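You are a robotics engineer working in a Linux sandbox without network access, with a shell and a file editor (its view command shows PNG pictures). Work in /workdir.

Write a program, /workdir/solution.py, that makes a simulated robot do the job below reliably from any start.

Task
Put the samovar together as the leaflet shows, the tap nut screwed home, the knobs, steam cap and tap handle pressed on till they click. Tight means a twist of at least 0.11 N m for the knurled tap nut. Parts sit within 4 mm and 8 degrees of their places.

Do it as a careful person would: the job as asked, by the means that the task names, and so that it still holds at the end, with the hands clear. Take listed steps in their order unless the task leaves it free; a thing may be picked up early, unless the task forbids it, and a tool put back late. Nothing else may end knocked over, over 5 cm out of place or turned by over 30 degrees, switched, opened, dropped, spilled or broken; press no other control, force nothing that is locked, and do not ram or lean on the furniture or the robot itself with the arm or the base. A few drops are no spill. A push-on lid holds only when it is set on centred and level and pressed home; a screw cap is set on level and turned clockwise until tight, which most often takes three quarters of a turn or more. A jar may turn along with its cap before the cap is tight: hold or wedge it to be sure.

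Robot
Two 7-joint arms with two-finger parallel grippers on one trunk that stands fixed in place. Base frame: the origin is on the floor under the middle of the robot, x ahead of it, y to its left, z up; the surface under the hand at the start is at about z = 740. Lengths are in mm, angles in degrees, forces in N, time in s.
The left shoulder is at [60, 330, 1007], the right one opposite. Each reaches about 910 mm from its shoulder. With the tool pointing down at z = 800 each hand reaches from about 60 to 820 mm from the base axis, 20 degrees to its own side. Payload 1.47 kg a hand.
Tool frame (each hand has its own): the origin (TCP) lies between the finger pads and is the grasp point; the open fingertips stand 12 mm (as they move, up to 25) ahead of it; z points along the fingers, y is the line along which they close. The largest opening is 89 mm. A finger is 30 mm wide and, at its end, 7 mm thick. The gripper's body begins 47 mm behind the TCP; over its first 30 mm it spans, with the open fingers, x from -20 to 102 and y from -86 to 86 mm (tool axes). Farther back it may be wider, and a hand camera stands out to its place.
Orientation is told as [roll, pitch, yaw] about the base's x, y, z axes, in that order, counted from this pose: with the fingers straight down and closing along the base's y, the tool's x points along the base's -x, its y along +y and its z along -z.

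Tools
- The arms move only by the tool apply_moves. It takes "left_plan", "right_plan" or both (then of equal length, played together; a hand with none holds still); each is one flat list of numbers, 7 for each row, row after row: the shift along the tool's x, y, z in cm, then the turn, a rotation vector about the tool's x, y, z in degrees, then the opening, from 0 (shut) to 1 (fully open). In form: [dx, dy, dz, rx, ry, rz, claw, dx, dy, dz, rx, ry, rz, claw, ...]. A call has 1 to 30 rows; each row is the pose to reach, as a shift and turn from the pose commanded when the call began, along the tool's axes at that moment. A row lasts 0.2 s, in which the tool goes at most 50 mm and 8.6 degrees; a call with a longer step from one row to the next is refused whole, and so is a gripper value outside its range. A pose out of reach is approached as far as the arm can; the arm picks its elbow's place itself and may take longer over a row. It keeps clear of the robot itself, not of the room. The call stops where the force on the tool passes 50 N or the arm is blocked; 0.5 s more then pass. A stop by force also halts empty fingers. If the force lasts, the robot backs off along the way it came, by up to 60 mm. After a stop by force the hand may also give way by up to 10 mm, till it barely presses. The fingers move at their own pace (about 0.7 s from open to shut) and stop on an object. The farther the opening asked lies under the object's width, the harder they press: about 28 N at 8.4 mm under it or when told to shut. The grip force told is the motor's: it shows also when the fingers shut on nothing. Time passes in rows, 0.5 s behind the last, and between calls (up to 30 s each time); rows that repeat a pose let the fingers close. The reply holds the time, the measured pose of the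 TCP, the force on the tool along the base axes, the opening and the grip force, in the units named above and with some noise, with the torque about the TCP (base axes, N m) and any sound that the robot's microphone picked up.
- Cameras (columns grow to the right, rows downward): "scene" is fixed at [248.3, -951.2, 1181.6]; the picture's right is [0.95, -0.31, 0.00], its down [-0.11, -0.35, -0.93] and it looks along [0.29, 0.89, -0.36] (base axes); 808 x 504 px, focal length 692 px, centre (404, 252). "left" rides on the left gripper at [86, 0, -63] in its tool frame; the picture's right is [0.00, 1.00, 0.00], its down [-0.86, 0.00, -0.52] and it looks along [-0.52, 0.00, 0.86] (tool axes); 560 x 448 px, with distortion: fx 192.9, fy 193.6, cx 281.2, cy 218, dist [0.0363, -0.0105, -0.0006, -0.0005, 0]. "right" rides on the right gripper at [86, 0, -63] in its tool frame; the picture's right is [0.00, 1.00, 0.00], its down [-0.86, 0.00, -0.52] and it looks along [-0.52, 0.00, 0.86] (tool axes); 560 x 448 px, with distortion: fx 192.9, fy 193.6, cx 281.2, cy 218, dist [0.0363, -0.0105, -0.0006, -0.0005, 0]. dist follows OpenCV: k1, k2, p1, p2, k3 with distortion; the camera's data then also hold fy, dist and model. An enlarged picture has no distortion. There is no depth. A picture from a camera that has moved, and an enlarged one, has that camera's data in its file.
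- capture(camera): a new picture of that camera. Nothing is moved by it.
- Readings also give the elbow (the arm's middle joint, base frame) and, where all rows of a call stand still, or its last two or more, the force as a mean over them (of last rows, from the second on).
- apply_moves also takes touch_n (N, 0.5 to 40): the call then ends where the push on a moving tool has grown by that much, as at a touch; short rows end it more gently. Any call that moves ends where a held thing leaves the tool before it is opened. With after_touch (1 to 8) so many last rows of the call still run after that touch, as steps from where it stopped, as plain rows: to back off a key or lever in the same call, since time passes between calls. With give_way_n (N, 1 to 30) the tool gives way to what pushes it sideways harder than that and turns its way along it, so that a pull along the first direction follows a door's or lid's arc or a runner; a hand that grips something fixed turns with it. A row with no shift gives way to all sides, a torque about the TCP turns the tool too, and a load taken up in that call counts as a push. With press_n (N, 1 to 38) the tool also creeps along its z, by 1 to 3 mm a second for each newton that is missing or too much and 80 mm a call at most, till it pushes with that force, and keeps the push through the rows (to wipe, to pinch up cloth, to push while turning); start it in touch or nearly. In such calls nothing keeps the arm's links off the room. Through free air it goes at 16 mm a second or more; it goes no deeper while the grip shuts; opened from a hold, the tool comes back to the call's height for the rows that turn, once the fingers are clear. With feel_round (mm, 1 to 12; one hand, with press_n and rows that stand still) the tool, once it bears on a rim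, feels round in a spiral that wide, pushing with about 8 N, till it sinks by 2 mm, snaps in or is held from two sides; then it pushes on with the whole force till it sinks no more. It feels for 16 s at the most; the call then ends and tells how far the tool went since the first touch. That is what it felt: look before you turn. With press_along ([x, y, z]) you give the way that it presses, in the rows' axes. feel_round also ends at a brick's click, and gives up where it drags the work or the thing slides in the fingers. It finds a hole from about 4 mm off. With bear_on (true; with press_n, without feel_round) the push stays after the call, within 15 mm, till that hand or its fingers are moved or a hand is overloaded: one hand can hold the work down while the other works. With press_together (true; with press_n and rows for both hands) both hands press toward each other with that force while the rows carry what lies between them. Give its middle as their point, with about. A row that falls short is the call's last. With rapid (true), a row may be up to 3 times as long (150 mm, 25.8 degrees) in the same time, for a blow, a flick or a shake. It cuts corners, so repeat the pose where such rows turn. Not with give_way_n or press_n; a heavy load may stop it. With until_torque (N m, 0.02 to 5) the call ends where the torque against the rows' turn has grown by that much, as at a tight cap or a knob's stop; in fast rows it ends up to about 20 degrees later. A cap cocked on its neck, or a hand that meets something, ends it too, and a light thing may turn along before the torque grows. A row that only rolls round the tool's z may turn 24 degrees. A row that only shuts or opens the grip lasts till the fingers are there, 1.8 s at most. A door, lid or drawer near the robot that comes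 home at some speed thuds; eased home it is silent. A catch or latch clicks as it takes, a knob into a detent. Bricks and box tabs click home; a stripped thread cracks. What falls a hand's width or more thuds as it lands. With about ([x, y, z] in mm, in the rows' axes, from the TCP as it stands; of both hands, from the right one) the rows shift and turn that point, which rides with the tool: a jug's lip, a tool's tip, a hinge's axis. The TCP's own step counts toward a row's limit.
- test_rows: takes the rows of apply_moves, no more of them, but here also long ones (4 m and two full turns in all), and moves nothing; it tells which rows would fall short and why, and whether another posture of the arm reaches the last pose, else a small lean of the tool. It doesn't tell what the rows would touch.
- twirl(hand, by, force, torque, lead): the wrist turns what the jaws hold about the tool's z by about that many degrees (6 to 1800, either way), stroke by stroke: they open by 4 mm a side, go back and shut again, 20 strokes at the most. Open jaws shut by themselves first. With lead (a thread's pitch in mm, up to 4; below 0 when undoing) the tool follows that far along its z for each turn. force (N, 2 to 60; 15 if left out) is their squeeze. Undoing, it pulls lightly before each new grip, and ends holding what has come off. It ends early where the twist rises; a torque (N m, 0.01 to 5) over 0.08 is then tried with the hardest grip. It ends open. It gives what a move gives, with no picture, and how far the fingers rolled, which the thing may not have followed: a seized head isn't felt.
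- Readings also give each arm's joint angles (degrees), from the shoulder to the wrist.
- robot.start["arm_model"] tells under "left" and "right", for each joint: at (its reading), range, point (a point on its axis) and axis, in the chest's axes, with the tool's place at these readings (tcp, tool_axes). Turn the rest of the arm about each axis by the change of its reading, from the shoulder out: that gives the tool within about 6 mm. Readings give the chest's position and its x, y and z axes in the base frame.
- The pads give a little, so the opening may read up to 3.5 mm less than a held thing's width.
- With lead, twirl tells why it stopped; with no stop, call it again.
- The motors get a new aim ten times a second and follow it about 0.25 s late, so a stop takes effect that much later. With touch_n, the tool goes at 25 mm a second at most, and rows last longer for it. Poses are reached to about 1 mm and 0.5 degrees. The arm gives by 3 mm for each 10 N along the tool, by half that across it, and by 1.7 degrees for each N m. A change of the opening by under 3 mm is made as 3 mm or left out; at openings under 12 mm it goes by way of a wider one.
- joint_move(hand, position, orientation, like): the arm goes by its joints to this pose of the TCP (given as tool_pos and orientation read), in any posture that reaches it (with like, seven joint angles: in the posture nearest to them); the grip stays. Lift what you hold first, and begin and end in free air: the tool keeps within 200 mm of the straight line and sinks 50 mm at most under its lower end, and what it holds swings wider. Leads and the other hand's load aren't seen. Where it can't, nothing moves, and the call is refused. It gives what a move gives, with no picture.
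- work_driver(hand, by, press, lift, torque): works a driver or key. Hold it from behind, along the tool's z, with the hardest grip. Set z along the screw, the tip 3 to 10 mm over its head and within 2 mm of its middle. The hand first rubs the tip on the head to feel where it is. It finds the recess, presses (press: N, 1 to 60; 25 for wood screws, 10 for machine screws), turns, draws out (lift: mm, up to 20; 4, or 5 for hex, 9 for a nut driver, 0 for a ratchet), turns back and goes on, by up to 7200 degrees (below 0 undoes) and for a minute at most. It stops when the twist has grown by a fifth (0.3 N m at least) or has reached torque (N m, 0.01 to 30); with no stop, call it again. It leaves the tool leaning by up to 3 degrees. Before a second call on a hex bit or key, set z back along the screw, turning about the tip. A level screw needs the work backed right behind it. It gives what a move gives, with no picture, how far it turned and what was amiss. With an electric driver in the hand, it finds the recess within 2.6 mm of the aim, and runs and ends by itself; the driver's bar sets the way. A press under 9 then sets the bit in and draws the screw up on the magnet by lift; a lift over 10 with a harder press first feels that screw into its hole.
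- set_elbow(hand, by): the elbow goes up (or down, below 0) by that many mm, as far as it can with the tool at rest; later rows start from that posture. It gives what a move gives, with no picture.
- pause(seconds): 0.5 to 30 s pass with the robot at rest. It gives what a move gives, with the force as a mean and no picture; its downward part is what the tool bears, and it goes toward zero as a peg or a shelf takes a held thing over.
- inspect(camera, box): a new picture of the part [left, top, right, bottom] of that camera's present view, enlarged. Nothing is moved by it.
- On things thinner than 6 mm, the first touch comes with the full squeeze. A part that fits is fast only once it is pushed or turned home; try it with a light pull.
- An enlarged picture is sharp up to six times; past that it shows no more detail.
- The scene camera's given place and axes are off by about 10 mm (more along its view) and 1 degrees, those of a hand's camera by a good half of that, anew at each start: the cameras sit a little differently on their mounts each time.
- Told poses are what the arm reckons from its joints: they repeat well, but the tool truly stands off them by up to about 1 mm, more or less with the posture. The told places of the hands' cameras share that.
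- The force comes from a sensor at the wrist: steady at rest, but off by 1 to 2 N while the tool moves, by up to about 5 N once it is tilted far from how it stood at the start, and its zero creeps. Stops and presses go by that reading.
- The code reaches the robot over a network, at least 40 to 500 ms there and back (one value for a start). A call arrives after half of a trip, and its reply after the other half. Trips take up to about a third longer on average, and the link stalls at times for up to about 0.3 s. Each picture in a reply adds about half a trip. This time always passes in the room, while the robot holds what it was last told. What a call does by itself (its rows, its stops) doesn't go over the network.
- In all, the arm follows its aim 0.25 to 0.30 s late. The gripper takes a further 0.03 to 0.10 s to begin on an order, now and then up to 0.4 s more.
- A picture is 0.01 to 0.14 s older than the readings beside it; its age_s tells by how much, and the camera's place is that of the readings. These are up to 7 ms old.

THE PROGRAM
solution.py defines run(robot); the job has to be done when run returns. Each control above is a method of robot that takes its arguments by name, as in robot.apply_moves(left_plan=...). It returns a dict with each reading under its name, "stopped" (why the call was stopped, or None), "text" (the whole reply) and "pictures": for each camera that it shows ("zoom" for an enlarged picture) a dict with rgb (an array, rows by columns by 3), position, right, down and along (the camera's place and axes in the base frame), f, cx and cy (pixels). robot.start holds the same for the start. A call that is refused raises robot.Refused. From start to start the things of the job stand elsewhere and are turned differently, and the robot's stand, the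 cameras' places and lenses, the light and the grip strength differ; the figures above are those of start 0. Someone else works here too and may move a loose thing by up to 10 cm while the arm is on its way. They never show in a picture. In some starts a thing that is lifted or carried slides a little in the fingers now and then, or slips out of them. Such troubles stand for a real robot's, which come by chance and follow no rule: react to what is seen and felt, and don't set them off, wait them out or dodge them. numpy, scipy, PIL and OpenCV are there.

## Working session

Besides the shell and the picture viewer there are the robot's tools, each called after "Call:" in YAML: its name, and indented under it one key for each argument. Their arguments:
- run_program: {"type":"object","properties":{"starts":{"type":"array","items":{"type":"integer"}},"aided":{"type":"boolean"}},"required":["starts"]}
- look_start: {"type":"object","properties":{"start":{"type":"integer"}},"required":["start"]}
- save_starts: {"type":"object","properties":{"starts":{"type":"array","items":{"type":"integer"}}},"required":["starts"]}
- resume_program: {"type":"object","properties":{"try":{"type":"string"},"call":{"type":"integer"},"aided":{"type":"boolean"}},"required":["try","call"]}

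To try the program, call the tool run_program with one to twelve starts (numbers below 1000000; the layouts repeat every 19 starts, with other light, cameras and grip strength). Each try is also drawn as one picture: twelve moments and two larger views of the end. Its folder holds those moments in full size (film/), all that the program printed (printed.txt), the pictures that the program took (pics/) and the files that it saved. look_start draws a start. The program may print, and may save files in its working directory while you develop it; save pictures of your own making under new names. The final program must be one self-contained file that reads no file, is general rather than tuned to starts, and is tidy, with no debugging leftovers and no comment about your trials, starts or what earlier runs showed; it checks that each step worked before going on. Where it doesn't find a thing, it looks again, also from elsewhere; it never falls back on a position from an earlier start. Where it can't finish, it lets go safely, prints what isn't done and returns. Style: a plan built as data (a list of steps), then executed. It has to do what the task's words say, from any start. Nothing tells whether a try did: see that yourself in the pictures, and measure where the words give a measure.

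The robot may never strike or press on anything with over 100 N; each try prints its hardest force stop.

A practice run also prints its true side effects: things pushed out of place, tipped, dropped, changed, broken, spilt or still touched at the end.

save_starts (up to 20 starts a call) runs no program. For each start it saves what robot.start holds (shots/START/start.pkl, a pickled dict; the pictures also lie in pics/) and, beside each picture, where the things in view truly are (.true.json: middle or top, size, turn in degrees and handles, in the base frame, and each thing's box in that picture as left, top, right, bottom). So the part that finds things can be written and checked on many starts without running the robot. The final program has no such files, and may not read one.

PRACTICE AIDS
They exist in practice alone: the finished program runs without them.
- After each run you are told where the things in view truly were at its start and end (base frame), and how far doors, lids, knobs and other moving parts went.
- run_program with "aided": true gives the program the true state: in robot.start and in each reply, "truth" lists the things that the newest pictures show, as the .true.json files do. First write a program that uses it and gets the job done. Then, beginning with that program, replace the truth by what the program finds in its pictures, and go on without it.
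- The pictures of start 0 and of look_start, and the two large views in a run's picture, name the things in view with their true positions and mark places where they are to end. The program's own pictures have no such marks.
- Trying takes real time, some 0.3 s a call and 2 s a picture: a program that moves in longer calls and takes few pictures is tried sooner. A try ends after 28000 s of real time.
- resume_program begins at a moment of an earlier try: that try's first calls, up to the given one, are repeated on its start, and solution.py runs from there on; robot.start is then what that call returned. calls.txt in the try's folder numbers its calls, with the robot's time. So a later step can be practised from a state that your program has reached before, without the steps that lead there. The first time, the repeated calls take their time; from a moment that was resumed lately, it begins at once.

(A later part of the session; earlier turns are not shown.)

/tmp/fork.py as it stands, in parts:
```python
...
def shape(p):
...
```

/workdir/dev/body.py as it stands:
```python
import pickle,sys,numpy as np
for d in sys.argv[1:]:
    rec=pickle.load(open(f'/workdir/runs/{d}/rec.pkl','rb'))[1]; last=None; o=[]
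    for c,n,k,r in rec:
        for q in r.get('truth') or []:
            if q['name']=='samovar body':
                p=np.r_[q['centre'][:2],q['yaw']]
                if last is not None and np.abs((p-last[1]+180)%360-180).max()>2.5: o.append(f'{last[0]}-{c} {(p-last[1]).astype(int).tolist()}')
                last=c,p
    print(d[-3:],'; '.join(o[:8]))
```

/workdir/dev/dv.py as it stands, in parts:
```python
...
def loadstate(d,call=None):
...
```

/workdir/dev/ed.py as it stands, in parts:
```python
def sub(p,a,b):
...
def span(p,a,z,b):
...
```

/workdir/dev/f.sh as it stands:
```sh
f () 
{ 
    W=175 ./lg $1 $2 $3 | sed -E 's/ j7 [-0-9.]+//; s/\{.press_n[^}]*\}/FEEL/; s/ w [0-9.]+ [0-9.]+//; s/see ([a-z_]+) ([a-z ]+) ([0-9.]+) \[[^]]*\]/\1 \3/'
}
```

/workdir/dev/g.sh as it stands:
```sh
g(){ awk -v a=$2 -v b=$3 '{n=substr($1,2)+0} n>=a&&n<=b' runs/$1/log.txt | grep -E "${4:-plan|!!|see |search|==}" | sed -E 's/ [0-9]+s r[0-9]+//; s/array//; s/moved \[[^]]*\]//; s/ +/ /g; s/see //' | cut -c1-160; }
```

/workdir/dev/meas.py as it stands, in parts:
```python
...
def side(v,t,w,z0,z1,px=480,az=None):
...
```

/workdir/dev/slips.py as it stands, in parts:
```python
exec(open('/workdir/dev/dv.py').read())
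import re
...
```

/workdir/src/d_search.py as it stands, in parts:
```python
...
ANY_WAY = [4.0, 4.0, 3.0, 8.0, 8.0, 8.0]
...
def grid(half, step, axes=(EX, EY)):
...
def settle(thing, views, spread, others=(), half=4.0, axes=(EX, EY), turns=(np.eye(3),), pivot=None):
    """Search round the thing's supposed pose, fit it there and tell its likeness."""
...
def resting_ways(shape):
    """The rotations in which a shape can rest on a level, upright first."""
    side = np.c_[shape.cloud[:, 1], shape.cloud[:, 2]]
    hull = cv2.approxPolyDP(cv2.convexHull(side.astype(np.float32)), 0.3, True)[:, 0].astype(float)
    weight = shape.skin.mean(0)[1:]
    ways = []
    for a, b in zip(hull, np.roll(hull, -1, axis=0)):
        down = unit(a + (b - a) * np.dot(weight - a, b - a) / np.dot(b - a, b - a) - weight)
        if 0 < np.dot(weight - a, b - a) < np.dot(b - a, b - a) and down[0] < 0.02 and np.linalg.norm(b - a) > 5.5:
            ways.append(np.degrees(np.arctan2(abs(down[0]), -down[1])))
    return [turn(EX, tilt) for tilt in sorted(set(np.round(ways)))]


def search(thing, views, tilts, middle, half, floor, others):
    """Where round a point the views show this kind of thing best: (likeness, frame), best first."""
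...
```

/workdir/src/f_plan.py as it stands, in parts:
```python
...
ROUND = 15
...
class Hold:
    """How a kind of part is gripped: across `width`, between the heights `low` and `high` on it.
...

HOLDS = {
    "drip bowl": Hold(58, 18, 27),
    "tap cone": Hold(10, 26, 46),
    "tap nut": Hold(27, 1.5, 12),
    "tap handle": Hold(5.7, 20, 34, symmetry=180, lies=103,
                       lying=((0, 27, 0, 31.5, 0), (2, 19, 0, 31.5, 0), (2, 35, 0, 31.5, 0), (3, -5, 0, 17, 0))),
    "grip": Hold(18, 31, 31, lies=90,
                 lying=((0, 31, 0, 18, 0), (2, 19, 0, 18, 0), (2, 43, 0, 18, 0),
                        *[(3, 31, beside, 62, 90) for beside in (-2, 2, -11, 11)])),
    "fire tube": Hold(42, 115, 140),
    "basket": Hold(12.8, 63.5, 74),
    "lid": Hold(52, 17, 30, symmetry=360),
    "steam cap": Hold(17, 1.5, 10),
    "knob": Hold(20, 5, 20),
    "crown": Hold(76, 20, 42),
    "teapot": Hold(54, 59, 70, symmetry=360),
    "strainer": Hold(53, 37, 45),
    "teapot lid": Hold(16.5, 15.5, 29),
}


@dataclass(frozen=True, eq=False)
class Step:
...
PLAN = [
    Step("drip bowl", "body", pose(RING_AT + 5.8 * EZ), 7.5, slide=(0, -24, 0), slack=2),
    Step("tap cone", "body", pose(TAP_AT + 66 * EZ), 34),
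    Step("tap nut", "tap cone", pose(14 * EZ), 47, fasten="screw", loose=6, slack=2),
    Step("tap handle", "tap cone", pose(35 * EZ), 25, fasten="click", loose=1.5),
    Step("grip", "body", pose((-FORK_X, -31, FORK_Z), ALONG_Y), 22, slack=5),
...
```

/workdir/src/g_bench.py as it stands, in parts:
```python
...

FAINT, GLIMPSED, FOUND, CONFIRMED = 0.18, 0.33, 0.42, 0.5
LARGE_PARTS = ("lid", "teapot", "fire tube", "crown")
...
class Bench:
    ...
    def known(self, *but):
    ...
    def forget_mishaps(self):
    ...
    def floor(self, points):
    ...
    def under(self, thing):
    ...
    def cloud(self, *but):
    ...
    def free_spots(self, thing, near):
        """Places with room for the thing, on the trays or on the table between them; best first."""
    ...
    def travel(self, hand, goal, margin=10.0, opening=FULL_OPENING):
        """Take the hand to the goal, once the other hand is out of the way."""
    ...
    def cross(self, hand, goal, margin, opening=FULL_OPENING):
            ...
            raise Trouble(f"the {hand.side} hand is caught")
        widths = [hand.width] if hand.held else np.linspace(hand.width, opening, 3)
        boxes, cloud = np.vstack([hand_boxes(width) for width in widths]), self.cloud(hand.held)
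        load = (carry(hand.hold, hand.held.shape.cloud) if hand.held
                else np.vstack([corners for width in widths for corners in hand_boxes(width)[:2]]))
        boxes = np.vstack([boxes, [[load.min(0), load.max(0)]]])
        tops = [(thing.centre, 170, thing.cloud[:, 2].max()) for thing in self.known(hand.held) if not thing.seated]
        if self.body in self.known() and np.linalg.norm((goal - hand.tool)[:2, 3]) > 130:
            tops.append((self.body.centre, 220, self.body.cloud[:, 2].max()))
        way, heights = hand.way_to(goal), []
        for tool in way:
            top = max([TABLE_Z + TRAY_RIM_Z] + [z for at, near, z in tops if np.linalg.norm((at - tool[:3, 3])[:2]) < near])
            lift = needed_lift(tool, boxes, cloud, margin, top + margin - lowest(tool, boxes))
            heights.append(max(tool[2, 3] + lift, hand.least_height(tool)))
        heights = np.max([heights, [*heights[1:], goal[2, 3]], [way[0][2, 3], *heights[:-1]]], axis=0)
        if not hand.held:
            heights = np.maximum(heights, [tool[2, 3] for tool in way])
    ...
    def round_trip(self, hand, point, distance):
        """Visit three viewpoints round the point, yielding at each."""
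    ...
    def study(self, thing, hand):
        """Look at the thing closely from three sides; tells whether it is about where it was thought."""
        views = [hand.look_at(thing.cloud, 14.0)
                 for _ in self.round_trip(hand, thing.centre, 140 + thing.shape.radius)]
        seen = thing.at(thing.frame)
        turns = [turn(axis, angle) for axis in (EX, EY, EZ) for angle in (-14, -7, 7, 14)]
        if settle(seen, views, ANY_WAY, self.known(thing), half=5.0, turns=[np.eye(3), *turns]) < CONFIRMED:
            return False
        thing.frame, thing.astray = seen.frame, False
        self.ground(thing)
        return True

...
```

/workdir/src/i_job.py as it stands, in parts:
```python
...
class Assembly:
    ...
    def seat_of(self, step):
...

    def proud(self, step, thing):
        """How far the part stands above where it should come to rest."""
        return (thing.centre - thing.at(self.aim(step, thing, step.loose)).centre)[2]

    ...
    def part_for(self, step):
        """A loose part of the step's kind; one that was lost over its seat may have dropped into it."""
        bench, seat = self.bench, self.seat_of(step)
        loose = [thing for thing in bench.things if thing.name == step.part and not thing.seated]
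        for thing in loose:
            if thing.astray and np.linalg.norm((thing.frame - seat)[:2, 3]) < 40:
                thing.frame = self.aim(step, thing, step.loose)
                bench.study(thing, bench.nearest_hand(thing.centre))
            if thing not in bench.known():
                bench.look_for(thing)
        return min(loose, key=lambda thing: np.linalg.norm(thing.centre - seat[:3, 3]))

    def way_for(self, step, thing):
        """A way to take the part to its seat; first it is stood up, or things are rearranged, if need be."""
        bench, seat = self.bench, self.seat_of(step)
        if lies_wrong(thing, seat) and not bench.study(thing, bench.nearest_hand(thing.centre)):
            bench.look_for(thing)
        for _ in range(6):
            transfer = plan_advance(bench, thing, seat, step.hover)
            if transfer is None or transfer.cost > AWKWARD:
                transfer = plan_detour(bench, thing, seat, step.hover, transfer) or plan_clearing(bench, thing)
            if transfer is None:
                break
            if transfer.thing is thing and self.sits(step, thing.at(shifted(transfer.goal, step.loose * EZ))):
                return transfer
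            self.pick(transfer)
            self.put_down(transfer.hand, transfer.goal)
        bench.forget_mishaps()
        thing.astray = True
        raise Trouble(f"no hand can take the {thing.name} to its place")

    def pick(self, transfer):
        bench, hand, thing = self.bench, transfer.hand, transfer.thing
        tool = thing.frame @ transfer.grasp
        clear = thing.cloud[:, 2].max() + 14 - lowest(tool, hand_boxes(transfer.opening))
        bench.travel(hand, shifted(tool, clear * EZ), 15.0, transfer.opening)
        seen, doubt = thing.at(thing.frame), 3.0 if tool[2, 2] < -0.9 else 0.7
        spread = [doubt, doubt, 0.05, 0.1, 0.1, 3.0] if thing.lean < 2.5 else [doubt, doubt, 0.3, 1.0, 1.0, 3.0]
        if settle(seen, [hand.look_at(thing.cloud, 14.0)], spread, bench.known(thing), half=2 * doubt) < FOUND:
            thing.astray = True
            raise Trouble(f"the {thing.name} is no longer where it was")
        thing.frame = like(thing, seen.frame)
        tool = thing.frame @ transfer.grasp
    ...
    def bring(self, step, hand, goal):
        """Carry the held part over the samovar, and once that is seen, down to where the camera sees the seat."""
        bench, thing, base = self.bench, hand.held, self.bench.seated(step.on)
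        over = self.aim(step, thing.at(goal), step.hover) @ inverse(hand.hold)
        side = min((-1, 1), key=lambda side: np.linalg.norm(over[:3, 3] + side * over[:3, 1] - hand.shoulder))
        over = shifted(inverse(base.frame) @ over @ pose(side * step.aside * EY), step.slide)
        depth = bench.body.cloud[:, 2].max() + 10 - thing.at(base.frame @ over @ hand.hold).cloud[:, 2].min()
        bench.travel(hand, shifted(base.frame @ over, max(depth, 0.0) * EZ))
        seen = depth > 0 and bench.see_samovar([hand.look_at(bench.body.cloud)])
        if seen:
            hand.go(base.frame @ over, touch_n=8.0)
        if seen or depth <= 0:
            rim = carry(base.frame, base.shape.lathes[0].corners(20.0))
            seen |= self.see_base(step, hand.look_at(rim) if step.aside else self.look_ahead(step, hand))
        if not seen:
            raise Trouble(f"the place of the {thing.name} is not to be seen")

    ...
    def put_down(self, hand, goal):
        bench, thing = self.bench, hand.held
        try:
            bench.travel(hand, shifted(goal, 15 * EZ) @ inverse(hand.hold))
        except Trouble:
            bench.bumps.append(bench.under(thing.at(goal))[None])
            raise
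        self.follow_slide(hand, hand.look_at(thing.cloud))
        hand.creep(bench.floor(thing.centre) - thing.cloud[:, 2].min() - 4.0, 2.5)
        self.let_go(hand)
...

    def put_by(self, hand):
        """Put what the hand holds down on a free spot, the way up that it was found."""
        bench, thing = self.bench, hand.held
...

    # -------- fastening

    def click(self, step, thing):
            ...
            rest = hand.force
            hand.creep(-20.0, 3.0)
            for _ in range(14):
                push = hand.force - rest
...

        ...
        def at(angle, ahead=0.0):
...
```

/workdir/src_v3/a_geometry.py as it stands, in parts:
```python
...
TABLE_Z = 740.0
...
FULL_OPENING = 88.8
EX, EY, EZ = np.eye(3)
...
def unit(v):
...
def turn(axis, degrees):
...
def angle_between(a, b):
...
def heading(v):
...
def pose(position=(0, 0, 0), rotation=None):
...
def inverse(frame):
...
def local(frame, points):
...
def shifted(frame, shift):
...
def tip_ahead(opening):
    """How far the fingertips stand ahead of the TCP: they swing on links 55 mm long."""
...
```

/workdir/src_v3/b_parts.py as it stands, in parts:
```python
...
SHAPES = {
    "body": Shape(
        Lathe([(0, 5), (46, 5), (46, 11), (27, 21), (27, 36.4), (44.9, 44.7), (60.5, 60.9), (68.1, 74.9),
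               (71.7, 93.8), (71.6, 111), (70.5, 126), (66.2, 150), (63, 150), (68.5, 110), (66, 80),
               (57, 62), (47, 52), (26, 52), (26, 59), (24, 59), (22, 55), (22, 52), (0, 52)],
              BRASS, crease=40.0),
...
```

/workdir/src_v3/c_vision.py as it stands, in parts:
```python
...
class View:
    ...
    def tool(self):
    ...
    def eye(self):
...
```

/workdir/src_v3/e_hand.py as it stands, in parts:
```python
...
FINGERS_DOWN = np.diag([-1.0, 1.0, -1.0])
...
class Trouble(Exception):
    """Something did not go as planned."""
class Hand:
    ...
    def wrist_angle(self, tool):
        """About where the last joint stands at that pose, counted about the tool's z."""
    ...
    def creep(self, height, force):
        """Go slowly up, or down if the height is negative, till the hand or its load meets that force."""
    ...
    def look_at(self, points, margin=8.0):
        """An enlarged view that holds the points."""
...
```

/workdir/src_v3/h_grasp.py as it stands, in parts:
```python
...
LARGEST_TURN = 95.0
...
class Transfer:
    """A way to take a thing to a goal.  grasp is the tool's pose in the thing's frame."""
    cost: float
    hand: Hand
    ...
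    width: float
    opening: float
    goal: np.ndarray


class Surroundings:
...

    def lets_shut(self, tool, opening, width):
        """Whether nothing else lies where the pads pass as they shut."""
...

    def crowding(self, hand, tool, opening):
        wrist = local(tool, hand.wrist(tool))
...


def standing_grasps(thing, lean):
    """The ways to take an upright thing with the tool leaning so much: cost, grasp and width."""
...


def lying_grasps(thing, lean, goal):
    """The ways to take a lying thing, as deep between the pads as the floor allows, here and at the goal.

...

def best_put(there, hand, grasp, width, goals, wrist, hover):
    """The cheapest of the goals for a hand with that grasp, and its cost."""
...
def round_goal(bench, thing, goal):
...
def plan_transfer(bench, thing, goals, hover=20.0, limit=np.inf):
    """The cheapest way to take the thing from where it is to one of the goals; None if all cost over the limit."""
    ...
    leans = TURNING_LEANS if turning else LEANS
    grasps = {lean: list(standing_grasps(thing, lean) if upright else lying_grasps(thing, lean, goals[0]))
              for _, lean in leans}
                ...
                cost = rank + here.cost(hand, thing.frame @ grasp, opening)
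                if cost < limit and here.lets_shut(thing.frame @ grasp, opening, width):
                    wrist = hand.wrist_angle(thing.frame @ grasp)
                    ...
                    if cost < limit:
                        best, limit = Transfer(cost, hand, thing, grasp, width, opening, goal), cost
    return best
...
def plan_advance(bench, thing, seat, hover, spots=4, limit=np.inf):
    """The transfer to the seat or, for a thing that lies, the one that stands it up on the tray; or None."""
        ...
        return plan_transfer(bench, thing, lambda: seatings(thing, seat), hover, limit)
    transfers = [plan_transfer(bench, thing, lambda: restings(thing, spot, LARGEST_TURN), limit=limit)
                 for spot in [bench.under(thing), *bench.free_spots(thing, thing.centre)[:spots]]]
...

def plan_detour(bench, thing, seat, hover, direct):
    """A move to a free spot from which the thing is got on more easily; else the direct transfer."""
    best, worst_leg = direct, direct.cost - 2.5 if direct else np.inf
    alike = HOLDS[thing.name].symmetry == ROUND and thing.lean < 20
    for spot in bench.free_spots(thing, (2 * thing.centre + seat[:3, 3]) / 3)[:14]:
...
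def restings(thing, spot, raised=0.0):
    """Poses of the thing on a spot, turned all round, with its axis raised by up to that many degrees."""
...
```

View /workdir/v/a.jpg

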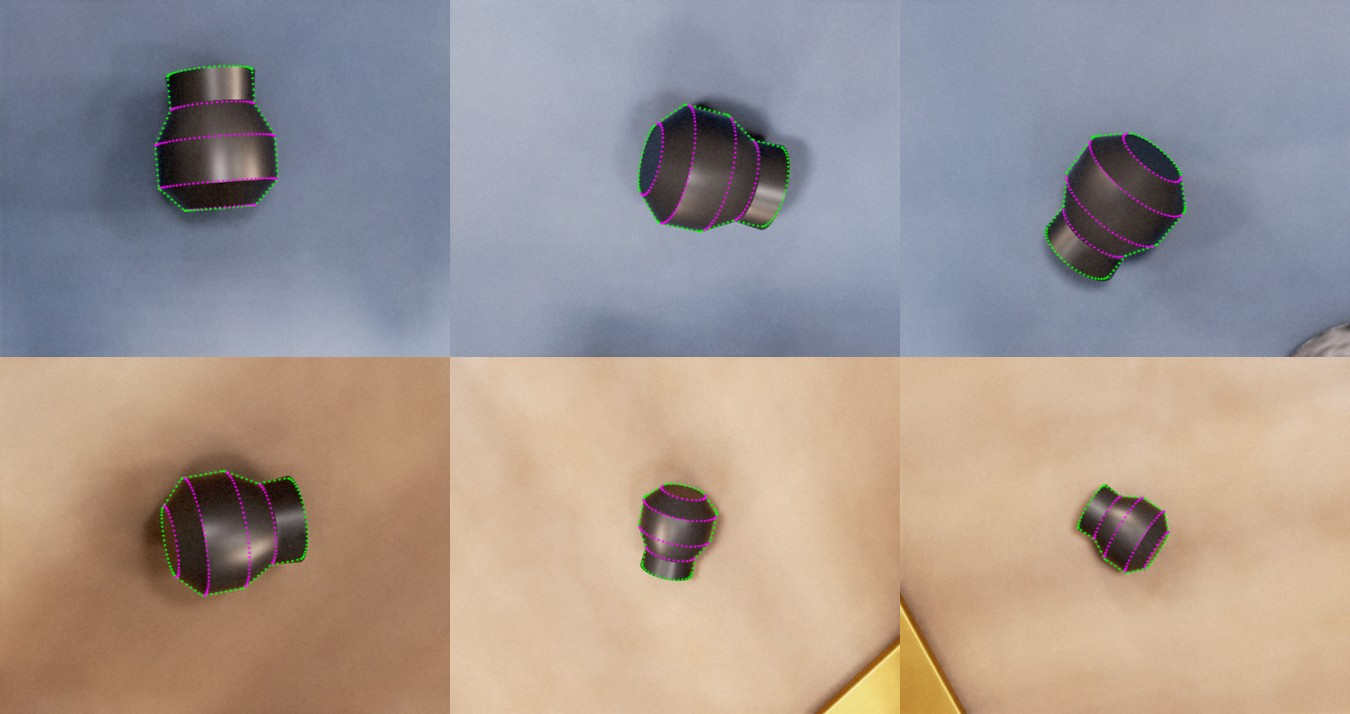

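```bash
cd /workdir && export OMP_NUM_THREADS=1 && python3 - <<'E'
exec(open('dev/ed.py').read())
span('src/d_search.py','''        down = unit(a + (b - a) * np.dot''','''            ways.append''','''        length, along = np.linalg.norm(b - a), (weight - a) @ unit(b - a)
        down = unit(a + along * unit(b - a) - weight)
        if -1.5 < along < length + 1.5 and down[0] < 0.02 and length > 6:
''')
span('src/g_bench.py','''        """Look at the thing closely from three sides;''','''        thing.frame, thing.astray = seen.frame, False''','''        """Look at the thing closely from three sides; tells whether it is there, as thought or toppled."""
        views = [hand.look_at(thing.cloud, 14.0)
                 for _ in self.round_trip(hand, thing.centre, 140 + thing.shape.radius)]
        seen, others = thing.at(thing.frame), self.known(thing)
        turns = [turn(axis, angle) for axis in (EX, EY, EZ) for angle in (-14, -7, 7, 14)]
        score = settle(seen, views, ANY_WAY, others, half=5.0, turns=[np.eye(3), *turns])
        for tilt in resting_ways(thing.shape) if score < CERTAIN else ():
            for rival, frame in search(thing, views, [tilt], thing.centre, 20, self.floor, others):
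                if rival > score:
                    score, seen.frame = rival, frame
        if score < CONFIRMED:
            return False
''')
sub('src/g_bench.py','FAINT, GLIMPSED, FOUND, CONFIRMED = 0.18, 0.33, 0.42, 0.5','FAINT, GLIMPSED, FOUND, CONFIRMED, CERTAIN = 0.18, 0.33, 0.42, 0.5, 0.8')
span('src/f_plan.py','HOLDS = {','@dataclass(frozen=True, eq=False)','''HOLDS = {
    "drip bowl": Hold(58, 18, 27, lying=((0, 16, 0, 57, 0),)),
    "tap cone": Hold(10, 26, 46),
    "tap nut": Hold(27, 1.5, 12),
    "tap handle": Hold(5.7, 20, 34, symmetry=180, lies=103,
                       lying=((0, 27, 0, 31.5, 0), (2, 19, 0, 31.5, 0), (2, 35, 0, 31.5, 0), (3, -5, 0, 17, 0))),
    "grip": Hold(18, 31, 31, lies=90,
                 lying=((0, 31, 0, 18, 0), (2, 19, 0, 18, 0), (2, 43, 0, 18, 0),
                        *[(3, 31, beside, 62, 90) for beside in (-2, 2, -11, 11)])),
    "fire tube": Hold(42, 115, 140),
    "basket": Hold(12.8, 63.5, 74, lying=((0, 69, 0, 12.8, 0), (0, 28, 0, 35, 0))),
    "lid": Hold(52, 17, 30, symmetry=360),
    "steam cap": Hold(17, 1.5, 10, lying=((0, 7, 0, 17, 0), (0, 3, 0, 17, 0))),
    "knob": Hold(20, 5, 20, lying=((0, 15, 0, 20, 0), (0, 12, 0, 20, 0))),
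    "crown": Hold(76, 20, 42, lying=((0, 31, 0, 74.5, 0), (0, 6, 0, 50, 0))),
    "teapot": Hold(54, 59, 70, symmetry=360),
    "strainer": Hold(53, 37, 45, lying=((0, 41, 0, 53, 0), (0, 18, 0, 42.5, 0))),
    "teapot lid": Hold(16.5, 15.5, 29, lying=((0, 7, 0, 52, 0),)),
}


''')
sub('src/h_grasp.py','''    """A way to take a thing to a goal.  grasp is''','''    """A way to take a thing from a source to a goal.  grasp is''')
sub('src/h_grasp.py','''    opening: float
    goal''','''    opening: float
    source: np.ndarray
    goal''')
sub('src/h_grasp.py','Transfer(cost, hand, thing, grasp, width, opening, goal)','Transfer(cost, hand, thing, grasp, width, opening, thing.frame, goal)')
span('src/h_grasp.py','def lying_grasps','def best_put','''def lying_grasps(thing, lean, goal, drop):
    """The ways to take a lying thing, as deep between the pads as the floor allows, here and at the goal.

    The goal is `drop` above the floor.  If it is high up, it is a seat, and the less exact ways cost more.
    """
    hold, (across, deep) = HOLDS[thing.name], (grid(14, 0.5) + [0, 14, 0]).T[:2]
    ways = [way for way in hold.lying or [(0, (hold.low + hold.high) / 2, 0, hold.width, 0)] if lean <= 18 or not way[0]]
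    for (cost, along, beside, width, yaw), pitch, flip in product(ways, sorted({-lean, lean}), (0, 180)):
        level = thing.frame[:3, :3].T @ turn(EZ, heading(thing.frame[:3, 2]))
        rotation = level @ turn(EZ, yaw + flip) @ turn(EY, pitch) @ FINGERS_DOWN
        tips = along * EZ + np.c_[across, deep] @ rotation.T[[0, 2]]
        depth = np.minimum(np.minimum(15 - np.abs(across), deep), 7) - (np.abs(across) + deep) / 100
        depth[across * np.sign(beside) < abs(beside)] = 0
        for up, room in ((thing.frame[2, :3], 0.0), (goal[2, :3], drop if drop < 60 else 0.0)):
            depth[tips @ up - 15.5 * abs(up @ rotation[:, 0]) < (thing.shape.cloud @ up).min() + 0.6 - room] = 0
        grasp = pose(tips[depth.argmax()] - tip_ahead(width) * rotation[:, 2], rotation)
        if depth.max() > 1.5 and lets_shut(grasp, FULL_OPENING, width + 1, thing.shape.cloud):
            yield cost * (1.0 if drop < 60 else 2.2) + 3 * max(0.0, 2.5 - depth.max()), grasp, width


''')
span('src/h_grasp.py','    def lets_shut(self','    def crowding','')
sub('src/h_grasp.py','def standing_grasps','''def lets_shut(tool, opening, width, cloud):
    """Whether none of the points lies where the pads pass as they shut."""
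    x, y, z = np.abs(local(tool, cloud) - (tip_ahead(width) - 19) * EZ).T
    return not np.any((x < 16) & (y > width / 2 + 1.5) & (y < opening / 2 + 2) & (z < 19.5))


def standing_grasps''')
sub('src/h_grasp.py','here.lets_shut(thing.frame @ grasp, opening, width)','lets_shut(thing.frame @ grasp, opening, width, here.cloud)')
sub('src/h_grasp.py','''    grasps = {lean: list(standing_grasps(thing, lean) if upright else lying_grasps(thing, lean, goals[0]))''','''    drop = max(0.0, thing.at(goals[0]).cloud[:, 2].min() - there.floor)
    grasps = {lean: list(standing_grasps(thing, lean) if upright else lying_grasps(thing, lean, goals[0], drop))''')
span('src/h_grasp.py','''    transfers = [plan_transfer(bench, thing, lambda: restings(thing, spot, LARGEST_TURN)''','def plan_detour','''    best, frame, drop = None, thing.frame, np.clip(26 - thing.shape.height, 0, 10) * EZ
    tips_any_way = thing.lean > 170 and HOLDS[thing.name].symmetry == ROUND
    for spot, source in product([bench.under(thing), *bench.free_spots(thing, thing.centre)[:spots]],
                                restings(thing, bench.under(thing), 2.0)[::3] if tips_any_way else [frame]):
        thing.frame = source
        best = plan_transfer(bench, thing, lambda: restings(thing, spot + drop, LARGEST_TURN),
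                             limit=best.cost if best else limit) or best
    thing.frame = frame
    return best


''')
sub('src/h_grasp.py','symmetry == ROUND and thing.lean < 20','symmetry == ROUND and not 20 < thing.lean < 170')
sub('src/i_job.py','''        tool = thing.frame @ transfer.grasp
        clear =''','''        thing.frame, tool = transfer.source, transfer.source @ transfer.grasp
        clear =''')
E
cat > dev/fallen.py <<'E'
# offline: can each fallen part be stood up?  fallen.py run_dir seed names
exec(open('/workdir/dev/dv.py').read())
rng=np.random.default_rng(int(sys.argv[2]))
def d(tool): return '%.0f'%(angle_between(tool[:3,2],-EZ)*np.sign(tool[2,0]+1e-9))
class Done(Exception): pass
for n in sys.argv[3].split(','):
    ways=resting_ways(SHAPES[n]); leans=np.array([angle_between(r[:,2],EZ) for r in ways])
    for w,l in zip(ways[1:],leans[1:]):
        A=loadstate(sys.argv[1]); b=A.bench; t=next(t for t in b.things if t.name==n); st=next(s for s in PLAN if s.part==n); out=[]; t0=time.time()
        sp=b.free_spots(t,b.body.centre)[:6]; t.frame=pose(t.centre,w); t.frame=restings(t,sp[rng.integers(len(sp))])[rng.integers(24)]
        def pick(tr): tr.hand.held=tr.thing; out.append(f'{tr.thing.name if tr.thing is not t else ""}{tr.hand.side[0]}{tr.cost:.0f}({d(tr.source@tr.grasp)},{d(tr.goal@tr.grasp)})w{tr.width:.0f}')
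        def put(hand,goal):
            u=hand.held; u.frame=goal; hand.held=None; k=np.abs(leans-u.lean).argmin()
            if u is t:
                if k==0: raise Done
                u.frame=pose(u.centre,turn(EZ,heading(goal[:3,2])+90)@ways[k])@pose(-u.shape.centre); u.frame=restings(u,b.under(u))[0]; out.append('>%.0f'%u.lean)
        A.pick,A.put_down=pick,put; b.study=lambda *a:True; A.seat_of=lambda s:b.body.frame@pose(160*EZ)
        try: A.way_for(st,t); out.append('direct')
        except Done: out.append('up')
        except Trouble as e: out.append('FAIL')
        print(n,round(l),'%.0fs'%(time.time()-t0),*out,flush=True)
E
(timeout 500 python3 dev/fallen.py 018_start67 1 "drip bowl,tap cone,knob,fire tube,basket,tap nut" > /tmp/p1.txt 2>&1 &); timeout 500 python3 dev/fallen.py 018_start62 2 "crown,strainer,teapot lid,steam cap,teapot" 2>&1 | tail -30; cat /tmp/p1.txt
```

```text
crown 69 1s r5(-10,-10)w74 >69 l5(-20,49)w74 up
crown 180 30s l4(-35,60)w74 >69 r5(0,0)w74 >69 l3(57,-12)w74 up
strainer 79 14s l3(-10,-10)w42 >79 r6(-20,59)w53 up
strainer 180 36s l4(-35,60)w42 >79 l4(-10,-10)w42 >79 l4(-20,59)w53 up
teapot lid 135 42s l13(32,32)w52 >135 r5(62,-33)w52 up
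teapot lid 180 15s r6(-35,60)w52 >135 r6(-35,60)w52 up
steam cap 90 50s l6(18,18)w17 >90 l5(60,-30)w17 up
steam cap 180 30s l5(-35,60)w17 >90 l3(0,0)w17 >90 r4(60,-30)w17 up
Traceback (most recent call last):
  File "/workdir/dev/fallen.py", line 10, in <module>
    sp=b.free_spots(t,b.body.centre)[:6]; t.frame=pose(t.centre,w); t.frame=restings(t,sp[rng.integers(len(sp))])[rng.integers(24)]
                                                                                          ~~~~~~~~~~~~^^^^^^^^^
  File "numpy/random/_generator.pyx", line 677, in numpy.random._generator.Generator.integers
  File "numpy/random/_bounded_integers.pyx", line 1334, in numpy.random._bounded_integers._rand_int64
ValueError: high <= 0
drip bowl 65 5s r1(0,0)w57 >65 r2(-35,30)w57 up
drip bowl 180 16s r4(-35,60)w57 >65 r3(35,-30)w57 up
tap cone 90 71s r19(25,25)w10 >90 r4(-35,55)w10 up
tap cone 94 2s l4(57,-37)w10 up
tap cone 180 27s FAIL
knob 75 4s r3(-35,40)w20 up
knob 90 4s l4(60,-30)w20 up
knob 180 17s l6(62,-33)w20 >90 l4(60,-30)w20 up
fire tube 90 1s l5(35,-55)w42 up
fire tube 180 19s l4(60,-35)w42 >90 r4(35,-55)w42 up
basket 90 6s r3(35,-55)w13 up
basket 180 26s r3(60,-35)w35 >90 r4(35,-55)w13 up
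tap nut 90 7s r1(0,0)w27 >90 r4(-35,55)w27 up
```

```bash
cd /workdir; source dev/f.sh; f 018_start69 57 110 | cut -c1-210 | head -42; python3 dev/body.py 018_start69 2>&1 | head
```

```text
[57] r 12 [541.8,-280.0,852.2] [-0.1,0.0,-179.4] F [0.5,0.4,-0.1] 
[58] r 4 t8.0 [540.9,-280.1,800.9] [-0.1,-0.1,-179.8] F [0.7,0.3,0.1] 
[59] pick 0.93 at [541.28 -280.04 744.] lean 0.0 err (([-0.72,-0.04,0.5]),0,-90.0)
[60] r 3 t8.0 [542.2,-280.1,783.3] [-0.1,0.0,-179.8] F [0.5,0.0,0.0] 
[61] r 1 [542.1,-280.1,783.4] [-0.1,0.0,-179.8] F [0.6,0.0,0.1] 
[62] pick 0.89 at [541.04 -279.87 743.99] lean 0.0 err (([-0.97,0.13,-0.51]),0,-90.0)
[63] r 2 [542.0,-279.6,798.3] [0.3,-0.1,-179.6] F [0.3,0.4,-0.6] 
[64] r 2 [541.8,-279.9,869.7] [0.3,-0.1,-179.7] F [0.5,0.0,-0.3] 
[65] r 21 [427.8,-54.6,939.5] [0.0,0.0,-22.5] F [0.5,0.0,-0.3] 
[66] r 5 [417.3,-31.5,940.4] [0.0,-0.2,-6.7] F [0.3,0.0,-0.2] 
[67] see_samovar 0.11 at [588.87 -5.97 740.] lean 0.0 err (([93.05,-31.45,0.]),0,-83.0)
[67] !! trouble in place the place of the drip bowl is not to be seen
[68] r 5 t6.0 [416.4,-31.7,960.4] [-0.1,-0.2,-6.8] F [0.2,0.3,-0.8] 
[69] r 9 [411.0,7.2,847.8] [-1.3,0.0,-2.8] F [-1.2,-3.3,3.5] Tz 0.03 stops so far: 1,the hardest at 77 N|stopped in row 7 (right hand): the force on the 
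[69] !! trouble in put_by the right hand was stopped in row 7 (right hand): the force on the tool passed its limit at 77 N (the readings are from after the stop); the commande
[70] r 5 t6.0 [411.5,7.4,867.3] [-1.2,0.0,-2.9] F [-1.0,-0.1,-0.1] stops so far: 1,the hardest at 77 N
[71] r 1 [411.6,6.7,876.8] [-1.2,-0.1,-2.9] F [0.2,0.0,-0.3] stops so far: 1,the hardest at 77 N
[72] r 7 [474.3,87.8,934.0] [0.1,-0.1,-29.8] F [0.4,0.4,-0.4] stops so far: 1,the hardest at 77 N
[73] r 6 t8.0 [474.5,88.5,912.2] [0.0,0.0,-29.8] F [0.2,0.5,0.7] stops so far: 1,the hardest at 77 N|TOUCH1
[73] !! trouble in put_by the right hand was TOUCH1
[74] r 5 t6.0 [474.6,88.3,932.6] [0.1,0.0,-29.8] F [0.4,-0.1,-0.4] stops so far: 1,the hardest at 77 N
[75] r 1 [474.5,87.7,939.4] [0.1,0.0,-29.8] F [0.3,0.3,-0.4] stops so far: 1,the hardest at 77 N
[76] r 10 [501.0,-132.0,940.6] [-0.3,0.1,0.0] F [0.1,0.1,-0.6] stops so far: 1,the hardest at 77 N
[77] r 6 t8.0 [501.6,-131.6,794.1] [0.1,-0.1,0.4] F [0.1,0.1,-0.1] stops so far: 1,the hardest at 77 N
[78] follow_slide 0.33 at [503.92 -130.7 759.99] lean 4.9 err (([7.78,1.27,-15.56]),17,76.0)
[78] ! slid drip bowl [-0.91 0.01 -5.24 0.01 -4.82 0.]
[79] r 6 t2.5 [501.7,-131.0,772.2] [0.1,-0.1,0.4] F [0.3,0.1,0.0] stops so far: 1,the hardest at 77 N
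[80] r 1 [501.8,-131.0,772.3] [0.1,-0.1,0.4] F [0.3,0.0,0.4] stops so far: 1,the hardest at 77 N
[81] r 3 [501.4,-131.0,802.7] [0.1,-0.1,0.4] F [0.2,0.1,-0.1] stops so far: 1,the hardest at 77 N
[82] r 4 [501.1,-130.8,933.7] [0.1,-0.1,0.4] F [0.2,0.2,-0.1] stops so far: 1,the hardest at 77 N
[83] r 8 [536.2,-164.4,920.5] [-0.2,9.7,-45.9] F [0.3,0.1,-0.1] stops so far: 1,the hardest at 77 N
[84] r 3 t8.0 [535.8,-163.9,913.6] [0.2,10.3,-45.8] F [0.2,0.0,0.2] stops so far: 1,the hardest at 77 N
[86] r 16 [461.1,-149.2,858.6] [0.0,10.0,-155.9] F [0.5,0.4,0.0] stops so far: 1,the hardest at 77 N
[87] r 3 t8.0 [461.3,-149.2,845.6] [0.0,10.0,-155.8] F [0.7,0.4,0.3] stops so far: 1,the hardest at 77 N
[89] r 1 [461.2,-149.4,858.7] [0.0,10.1,-155.9] F [0.6,0.2,0.0] stops so far: 1,the hardest at 77 N
[90] r 16 [500.7,-83.7,932.6] [-0.2,10.0,94.4] F [0.2,0.3,0.4] stops so far: 1,the hardest at 77 N
[91] study 0.93 at [501.39 -132.05 740.56] lean 0.1 err (([-0.62,-0.04,0.06]),0,74.0)
[92] r 8 [544.7,-6.4,1062.7] [0.3,10.2,101.7] F [0.7,0.7,0.3] Tz -0.03 stops so far: 1,the hardest at 77 N
[97] r 16 [563.8,-17.2,1063.4] [0.0,10.2,-148.1] F [0.6,0.5,0.0] stops so far: 1,the hardest at 77 N
[101] search body [0.67 0.22 0.15 0.15] [512.39 50.62 739.13] lean 0 (([-0.69,0.48,-0.86]),0,-100.0)
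[101] plan drip bowl right cost 2.6 tilt -0>-0 open 78 to [371.82 76.78 745.8]
[102] r 10 [501.1,-132.0,922.2] [-0.2,0.0,-134.4] F [0.4,0.3,0.0] stops so far: 1,the hardest at 77 N
t69 56-57 [-87, 35, -1]; 68-69 [3, 5, -2]; 71-72 [15, 34, -15]
```

```bash
cd /workdir && python3 - <<'E'
exec(open('dev/ed.py').read())
span('src/i_job.py','''        """Put what the hand holds down on a free spot''','''    # -------- fastening''','''        """Put what the hand holds down where and how it was found, or else near there."""
        bench, thing, source = self.bench, hand.held, hand.source
        spots = [bench.under(source)] * int(source.cloud[:, 2].min() < TABLE_Z + 10)
        for spot in spots + bench.free_spots(thing, source.centre):
            goals = restings(source, spot, 45 * (source.lean < 45))
            cost, goal = best_put(round_goal(bench, thing, goals[0]), hand, inverse(hand.hold), hand.width, goals,
                                  hand.wrist_angle(source.frame @ inverse(hand.hold)), 20.0)
            if cost < np.inf:
                self.put_down(hand, goal)
                return
        bench.forget_mishaps()
        raise Trouble(f"there is no room to put the {thing.name} down")

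''')
sub('src/i_job.py','''            hand.creep(-20.0, 3.0)
''','''            if not hand.creep(-22.0, 3.0):
                raise Trouble(f"the {thing.name} is not under the fingertips")
''')
sub('src/i_job.py','bench.bumps.append(bench.under(thing.at(goal))[None])','bench.bumps.append(thing.at(goal).centre + grid(40, 10))')
sub('src/g_bench.py','tops.append((self.body.centre, 220,','tops.append((self.body.centre, 250,')
E
source dev/f.sh; source dev/g.sh; g 018_start68 0 900 "plan|!!" | sed -n '/!!/{x;p;x;p};h' | head -14; n=$(grep -m1 '!!' runs/018_start68/log.txt | sed -E 's/\[([0-9]+).*/\1/'); grep -m3 "out of reach" runs/018_start68/log.txt | cut -c1-420; f 018_start68 $((n-7)) $n | cut -c1-130
```

```text
[288] plan fire tube left cost 2.4 tilt 0>-0 open 62 to [603.67 -72.48 792. ]
[300] !! trouble in place the left hand fell short of its aim
[332] plan fire tube left cost 2.5 tilt 0>0 open 62 to [603.07 -73.14 792. ]
[343] !! trouble in place the left hand fell short of its aim
[373] plan fire tube left cost 2.4 tilt -0>0 open 62 to [602.87 -72.72 792. ]
[384] !! trouble in place the left hand fell short of its aim
[413] plan fire tube left cost 2.5 tilt 0>-0 open 62 to [602.67 -72.6 792. ]
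[424] !! trouble in place the left hand fell short of its aim
[453] plan fire tube left cost 2.7 tilt 0>-0 open 62 to [602.67 -72.62 792. ]
[464] !! trouble in place the left hand fell short of its aim
[493] plan fire tube left cost 2.8 tilt 0>-0 open 62 to [602.53 -72.02 792. ]
[504] !! trouble in place the left hand fell short of its aim
[65 153s r614]     r 15  [619.6, 86.5, 941.5] [0.0, -0.1, -112.3] F [-0.5, -0.7, -0.8] Tz 0.01 w 57.6 27.5 j7 -40.0 right hand out of reach, approached as far as the arm can: row 13 (row 13: the arm is stretched; short by 8.0 mm and 1.0 degrees)
[299 628s r1519]     l 12  [604.1, -46.2, 1039.0] [-0.1, -0.1, -94.1] F [0.1, 0.3, -2.4] Tz 0.01 w 40.8 28.3 j7 124.5 left hand out of reach, approached as far as the arm can: row 10 (row 10: the arm is stretched; short by 25.0 mm and 2.0 degrees)
[300 629s r1521]     l 3  [603.5, -47.1, 1038.7] [-0.1, -0.1, -94.0] F [0.3, 0.0, -2.5] Tz 0.0 w 40.8 27.7 j7 124.5 left hand out of reach, approached as far as the arm can: row 1 (row 1: the arm is stretched; short by 24.0 mm and 2.0 degrees)
[293] pick 0.77 at [609.75 196.37 743.99] lean 0.1 err (([-0.19,0.37,-0.01]),0,-59.0)
[294] l 3 t8.0 [609.4,196.6,882.9] [0.1,-0.1,-74.8] F [0.0,0.3,-0.7] 
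[295] l 1 [609.5,196.6,883.0] [0.0,-0.1,-74.7] F [0.0,0.3,-0.7] 
[296] pick 0.83 at [609.92 196.02 743.99] lean 0.1 err (([-0.07,-0.08,-0.01]),0,-59.0)
[297] l 2 [610.0,196.8,898.2] [0.1,-0.1,-74.7] F [0.1,-0.2,-2.9] 
[298] l 2 [610.2,196.3,962.8] [0.0,-0.1,-74.8] F [-0.2,0.0,-2.9] 
[299] l 12 [604.1,-46.2,1039.0] [-0.1,-0.1,-94.1] F [0.1,0.3,-2.4] left hand out of reach,approached as far as the arm can: row 10
[300] l 3 [603.5,-47.1,1038.7] [-0.1,-0.1,-94.0] F [0.3,0.0,-2.5] left hand out of reach,approached as far as the arm can: row 1 (
[300] !! trouble in place the left hand fell short of its aim
```

```bash
cd /workdir && python3 - <<'E'
exec(open('dev/ed.py').read())
sub('src/i_job.py','''    def proud(self, step, thing):''','''    def headroom(self, step, thing):
        """How high over its seat the part has to come in, to be clear of the body's rim as well."""
        bottom = thing.at(self.seat_of(step)).cloud[:, 2].min()
        return max(step.hover, self.bench.body.cloud[:, 2].max() + 10 - bottom)

    def proud(self, step, thing):''')
sub('src/i_job.py','''        bench, seat = self.bench, self.seat_of(step)
        if lies_wrong''','''        bench, seat, headroom = self.bench, self.seat_of(step), self.headroom(step, thing)
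        if lies_wrong''')
sub('src/i_job.py','plan_advance(bench, thing, seat, step.hover)','plan_advance(bench, thing, seat, headroom)')
sub('src/i_job.py','plan_detour(bench, thing, seat, step.hover, transfer)','plan_detour(bench, thing, seat, headroom, transfer)')
span('src/i_job.py','''        depth = bench.body.cloud''','''        seen = depth > 0''','''        depth = self.headroom(step, thing) - step.hover
        bench.travel(hand, shifted(base.frame @ over, depth * EZ))
''')
sub('src/i_job.py','if seen or depth <= 0:','if seen or depth == 0:')
E
source dev/f.sh; source dev/g.sh; f 018_start57 57 70 | cut -c1-150;  g 018_start57 70 260 "plan|!!|(pick|study|search) drip|slid" | head -30; grep -E "^\[(60|61|63|64) " runs/018_start57/log.txt | grep -o " w [0-9.]* [0-9.]*"
```

```text
[59] search body [0.74 0.48 0.13 0.1] [560.66 -16.25 739.22] lean 0 (([0.29,-0.12,-0.89]),0,178.0)
[59] == state drip bowl
[59] mounts [4.12 -1.19 -11.25 -0.31 0.36 -0.34] [-4.35 0.85 3.23 0.4 0.2 -0.17]
[59] plan drip bowl right cost 2.1 tilt 0>-0 open 78 to [565.01 126.84 745.8]
[60] r 11 [542.1,-230.3,920.9] [-0.3,0.0,-136.4] F [-0.2,0.0,-0.1] 
[61] r 5 t8.0 [542.0,-230.8,801.1] [0.2,0.0,-136.4] F [0.1,0.0,-0.1] 
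[62] pick 0.93 at [541.95 -231. 744.01] lean 0.0 err (([-0.05,-1. ,0.51]),0,-90.0)
[63] r 3 t8.0 [542.3,-231.5,783.6] [0.2,0.0,-136.9] F [0.0,0.1,-0.1] 
[64] r 1 [542.3,-231.5,783.9] [0.2,0.0,-136.9] F [-0.1,0.1,-0.1] 
[65] pick 0.95 at [542.94 -232.25 744.01] lean 0.0 err (([-0.06,-1.25,0.51]),0,-91.0)
[66] r 2 [542.5,-230.7,797.9] [0.2,0.0,-137.0] F [-0.3,0.3,-0.4] stopped in row 2 (right hand): the held thing left the tool; the commanded pose is no
[66] !! trouble in place the fingers have a poor hold on the drip bowl
[67] r 5 t6.0 [542.3,-231.1,817.6] [0.2,0.1,-137.0] F [-0.3,0.0,-0.4] 
[68] r 5 t6.0 [542.2,-230.9,838.6] [0.2,0.1,-137.0] F [0.0,0.3,0.2] 
[69] r 3 [542.3,-230.2,938.2] [0.2,0.1,-137.0] F [0.0,0.2,-0.4] 
[70] r 15 [560.2,-38.8,1062.8] [0.0,10.1,-37.9] F [0.2,-0.3,-0.3] 
[94] search drip bowl [0.93 0.27 0.21 0.17] [ 543.23 -230.73 744.12] lean 0 (([ 0.23, -0.72, 0.62]), 0, -92.0)
[101] study drip bowl 0.93 at [ 543.26 -230.69 744.57] lean 0.0 err (([ 0.27, -0.69, 1.07]), 0, -92.0)
[101] plan drip bowl right cost 2.3 tilt -0>-0 open 78 to [565.25 126.97 745.8 ]
[105] pick drip bowl 0.92 at [ 542.8 -230.97 744. ] lean 0.0 err (([-0.2 , -0.97, 0.5 ]), 0, -92.0)
[108] pick drip bowl 0.93 at [ 543.03 -231.25 744.01] lean 0.0 err (([ 0.04, -1.25, -0.49]), 0, -92.0)
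[114] follow_slide drip bowl 0.94 at [569.63 150.22 760.93] lean 0.4 err (([ 0.53, -0.8 , 0.43]), 1, -62.0)
[114] ! slid drip bowl [ 0.23 0.06 -6.69 -0.19 0.17 -0. ]
[116] follow_slide drip bowl 0.91 at [566.35 126.02 752.86] lean 0.2 err (([ 0.4 , -0.97, 0.36]), 0, -62.0)
[119] follow_slide drip bowl 0.93 at [566.18 125.93 749.15] lean 0.2 err (([ 0.14, -1.05, -0.35]), 0, -62.0)
[127] follow_slide drip bowl 0.93 at [565.94 125.77 753.65] lean 0.3 err (([-0.06, -1.16, 0.15]), 0, -62.0)
[130] follow_slide drip bowl 0.92 at [566.36 126.86 749.27] lean 0.4 err (([ 0.32, -1.23, -0.23]), 0, -62.0)
[138] follow_slide drip bowl 0.92 at [566.38 126.19 753.77] lean 0.5 err (([ 0.48, -0.81, 0.27]), 0, -62.0)
[141] follow_slide drip bowl 0.92 at [566.36 125.9 749.11] lean 0.3 err (([ 0.3 , -1.07, -0.39]), 1, -62.0)
[148] !! trouble in place the drip bowl does not go into its place
[153] follow_slide drip bowl 0.95 at [467.31 142.09 754.96] lean 0.1 err (([ 0.29, -0.93, -0.54]), 0, -47.0)
[167] study drip bowl 0.95 at [467.68 142.2 740.35] lean 0.2 err (([ 0.68, -0.77, -0.15]), 0, -47.0)
[178] plan drip bowl right cost 2.2 tilt -0>-0 open 78 to [565.14 127.13 745.8 ]
[181] pick drip bowl 0.03 at [473.95 135.72 740. ] lean 0.0 err (([95.95, 27.72, -0.5 ]), 0, -52.0)
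[181] !! trouble in place the drip bowl is no longer where it was
[209] search drip bowl [0.81 0.59 0.3 0.27] [377.94 108.99 740.62] lean 0 (([-0.05, 0.99, 0.12]), 0, -52.0)
[216] study drip bowl 0.96 at [377.82 109. 739.99] lean 0.1 err (([-0.16, 1.01, -0.51]), 0, -52.0)
[216] plan drip bowl left cost 2.1 tilt 0>-0 open 78 to [565.27 126.91 745.8 ]
[219] pick drip bowl 0.96 at [377.57 109.02 740.01] lean 0.0 err (([-0.43, 1.03, -0.49]), 0, -52.0)
[222] pick drip bowl 0.95 at [377.05 108.72 740.03] lean 0.1 err (([-0.94, -0.27, -0.47]), 0, -52.0)
[228] follow_slide drip bowl 0.97 at [563.19 153.25 754.18] lean 0.2 err (([-0.83, 0.2 , 0.68]), 0, -38.0)
[230] follow_slide drip bowl 0.95 at [562.79 128.54 754.01] lean 0.4 err (([-0.12, 0.56, 0.51]), 0, -38.0)
[234] plan tap cone right cost 2.5 tilt -0>0 open 30 to [563.85 102.8 806. ]
[248] follow_slide tap cone 0.67 at [565.18 101.32 840.2 ] lean 0.2 err (([ 0.13, -0.76, 0.2 ]), 1, 54.0)
[253] plan tap nut right cost 0.8 tilt -0>-0 open 47 to [564.21 101.76 820. ]
 w 78.0 0.1
 w 78.0 0.2
 w 78.0 0.0
 w 56.0 27.6
```

```bash
cd /workdir && sed -i 's/slide=(0, -24, 0), slack=2)/slide=(0, -24, 0), slack=4)/' src/f_plan.py; source dev/f.sh; source dev/g.sh; a=$(grep '== state steam' runs/018_start71/log.txt | sed -E 's/\[([0-9]+).*/\1/'); b=$(grep '== state crown' runs/018_start71/log.txt | sed -E 's/\[([0-9]+).*/\1/'); g 018_start71 $a $b "plan|!|see_base|follow| set |find_body" | sed -E 's/lean [0-9.]+//' | cut -c1-130| head -48
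```

```text
[406] plan steam cap right cost 5.2 tilt 10>10 open 37 to [ 588.82 -186.82 744. ]
[419] follow_slide steam cap 0.98 at [ 588.86 -186.36 758.77]  err 
[431] plan steam cap left cost 4.9 tilt 10>10 open 37 to [667.49 65.22 896.99]
[444] follow_slide steam cap 0.86 at [666.5 64.48 918.01]  err 
[444] see_base lid 0.81 at [717.34 63.92 884. ]  err (([-0.66, -0.08, -0. ]), 0, -91.0)
[447] follow_slide steam cap 0.79 at [668.11 63.77 907.51]  err 
[455] follow_slide steam cap 0.81 at [665.7 63.3 917.16]  err 
[455] see_base lid 0.83 at [715.44 63.81 884. ]  err (([-0.56, -0.19, -0. ]), 0, -91.0)
[458] follow_slide steam cap 0.86 at [665.94 64.58 907.52]  err 
[466] follow_slide steam cap 0.83 at [665.18 64.21 917.35]  err 
[466] see_base lid 0.83 at [716.12 63.78 884. ]  err (([-0.88, -0.22, -0. ]), 0, -91.0)
[469] follow_slide steam cap 0.83 at [667.49 64.14 906.33]  err 
[476] !! trouble in place the steam cap does not go into its place
[480] follow_slide steam cap 0.84 at [627.2 -51.4 753.89]  err 
[504] find_body lid 0.79 at [716.08 63.62 884. ]  err (([-0.92, -0.38, 0. ]), 0, -91.0)
[504] plan steam cap left cost 2.4 tilt 0>-0 open 37 to [666.1 64.73 897. ]
[515] follow_slide steam cap 0.95 at [666.11 64.25 918.56]  err 
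[515] see_base lid 0.84 at [715.66 63.99 884. ]  err (([-1.34, -0.01, 0. ]), 0, -91.0)
[518] follow_slide steam cap 0.94 at [665.7 64.32 903.8 ]  err 
[523] set steam cap proud 0.46
[534] plan knob right cost 0.8 tilt -0>-0 open 40 to [625.27 -73.06 740. ]
[547] follow_slide knob 0.88 at [626.6 -72.29 756.11]  err (([0.38, 0.81, 0.11]), 0, -135.0)
[558] plan knob left cost 5.0 tilt 10>10 open 40 to [716.57 115.99 897. ]
[571] follow_slide knob 0.9 at [716.26 116.21 915.89]  err (([ 0.23, -1.55, 1.88]), 0, 175.0)
[571] ! slid knob [-0.81 -0.01 1.06 0.01 1.04 0. ]
[571] see_base lid 0.92 at [715.87 63.98 884. ]  err (([-0.13, -0.02, 0. ]), 0, -91.0)
[574] follow_slide knob 0.91 at [716.99 115.6 899.83]  err (([-0.21, -0.87, 1.82]), 1, 174.0)
[582] follow_slide knob 0.91 at [715.91 116.31 917.18]  err (([-0.15, -1.27, 1.17]), 1, 174.0)
[582] see_base lid 0.91 at [717.25 65.13 884. ]  err (([-0.75, 0.13, 0. ]), 0, -89.0)
[585] follow_slide knob 0.89 at [716.07 115.39 899.75]  err (([-0.12, -0.81, 1.71]), 3, 174.0)
[593] follow_slide knob 0.92 at [716.18 116.99 916.81]  err (([ 0.01, -1. , 1.76]), 4, 175.0)
[593] see_base lid 0.91 at [717.88 65.48 884. ]  err (([-0.12, 0.48, 0. ]), 0, -88.0)
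[596] follow_slide knob 0.86 at [716. 114.81 900.46]  err (([-0.44, -1.58, 1.33]), 8, 175.0)
[596] ! slid knob [ 0.54 -0.02 -0.07 0.03 8.43 0.02]
[603] !! trouble in place the knob does not go into its place
[607] follow_slide knob 0.77 at [687.22 277.86 758.45]  err (([ 0.07, -0.97, 1.45]), 1, -149.0)
[632] find_body lid 0.81 at [718.21 65.08 884. ]  err (([-0.79, 0.08, 0. ]), 0, -87.0)
[632] plan knob left cost 3.9 tilt 10>10 open 40 to [715.44 117.01 897. ]
[643] follow_slide knob 0.87 at [714.79 116.6 918.37]  err (([-0.29, -0.18, 0.37]), 0, -177.0)
[643] see_base lid 0.89 at [718.13 65.21 884. ]  err (([-0.87, 0.21, 0. ]), 0, -87.0)
[644] set knob proud 0.46
[657] plan knob right cost 10.1 tilt 18>18 open 40 to [720.69 13.28 897. ]
[670] follow_slide knob 0.93 at [720.8 13.83 919.29]  err (([-0.37, 0.58, 0.28]), 0, 159.0)
[670] see_base lid 0.74 at [718.59 65.5 884. ]  err (([0.59, 0.5 , 0. ]), 0, -87.0)
[673] follow_slide knob 0.94 at [719.98 13.91 905.58]  err (([-0.79, -0.49, -0.44]), 4, 160.0)
[677] set knob proud 0.40
[689] plan crown left cost 5.2 tilt 10>10 open 89 to [718.18 64.29 920. ]
```

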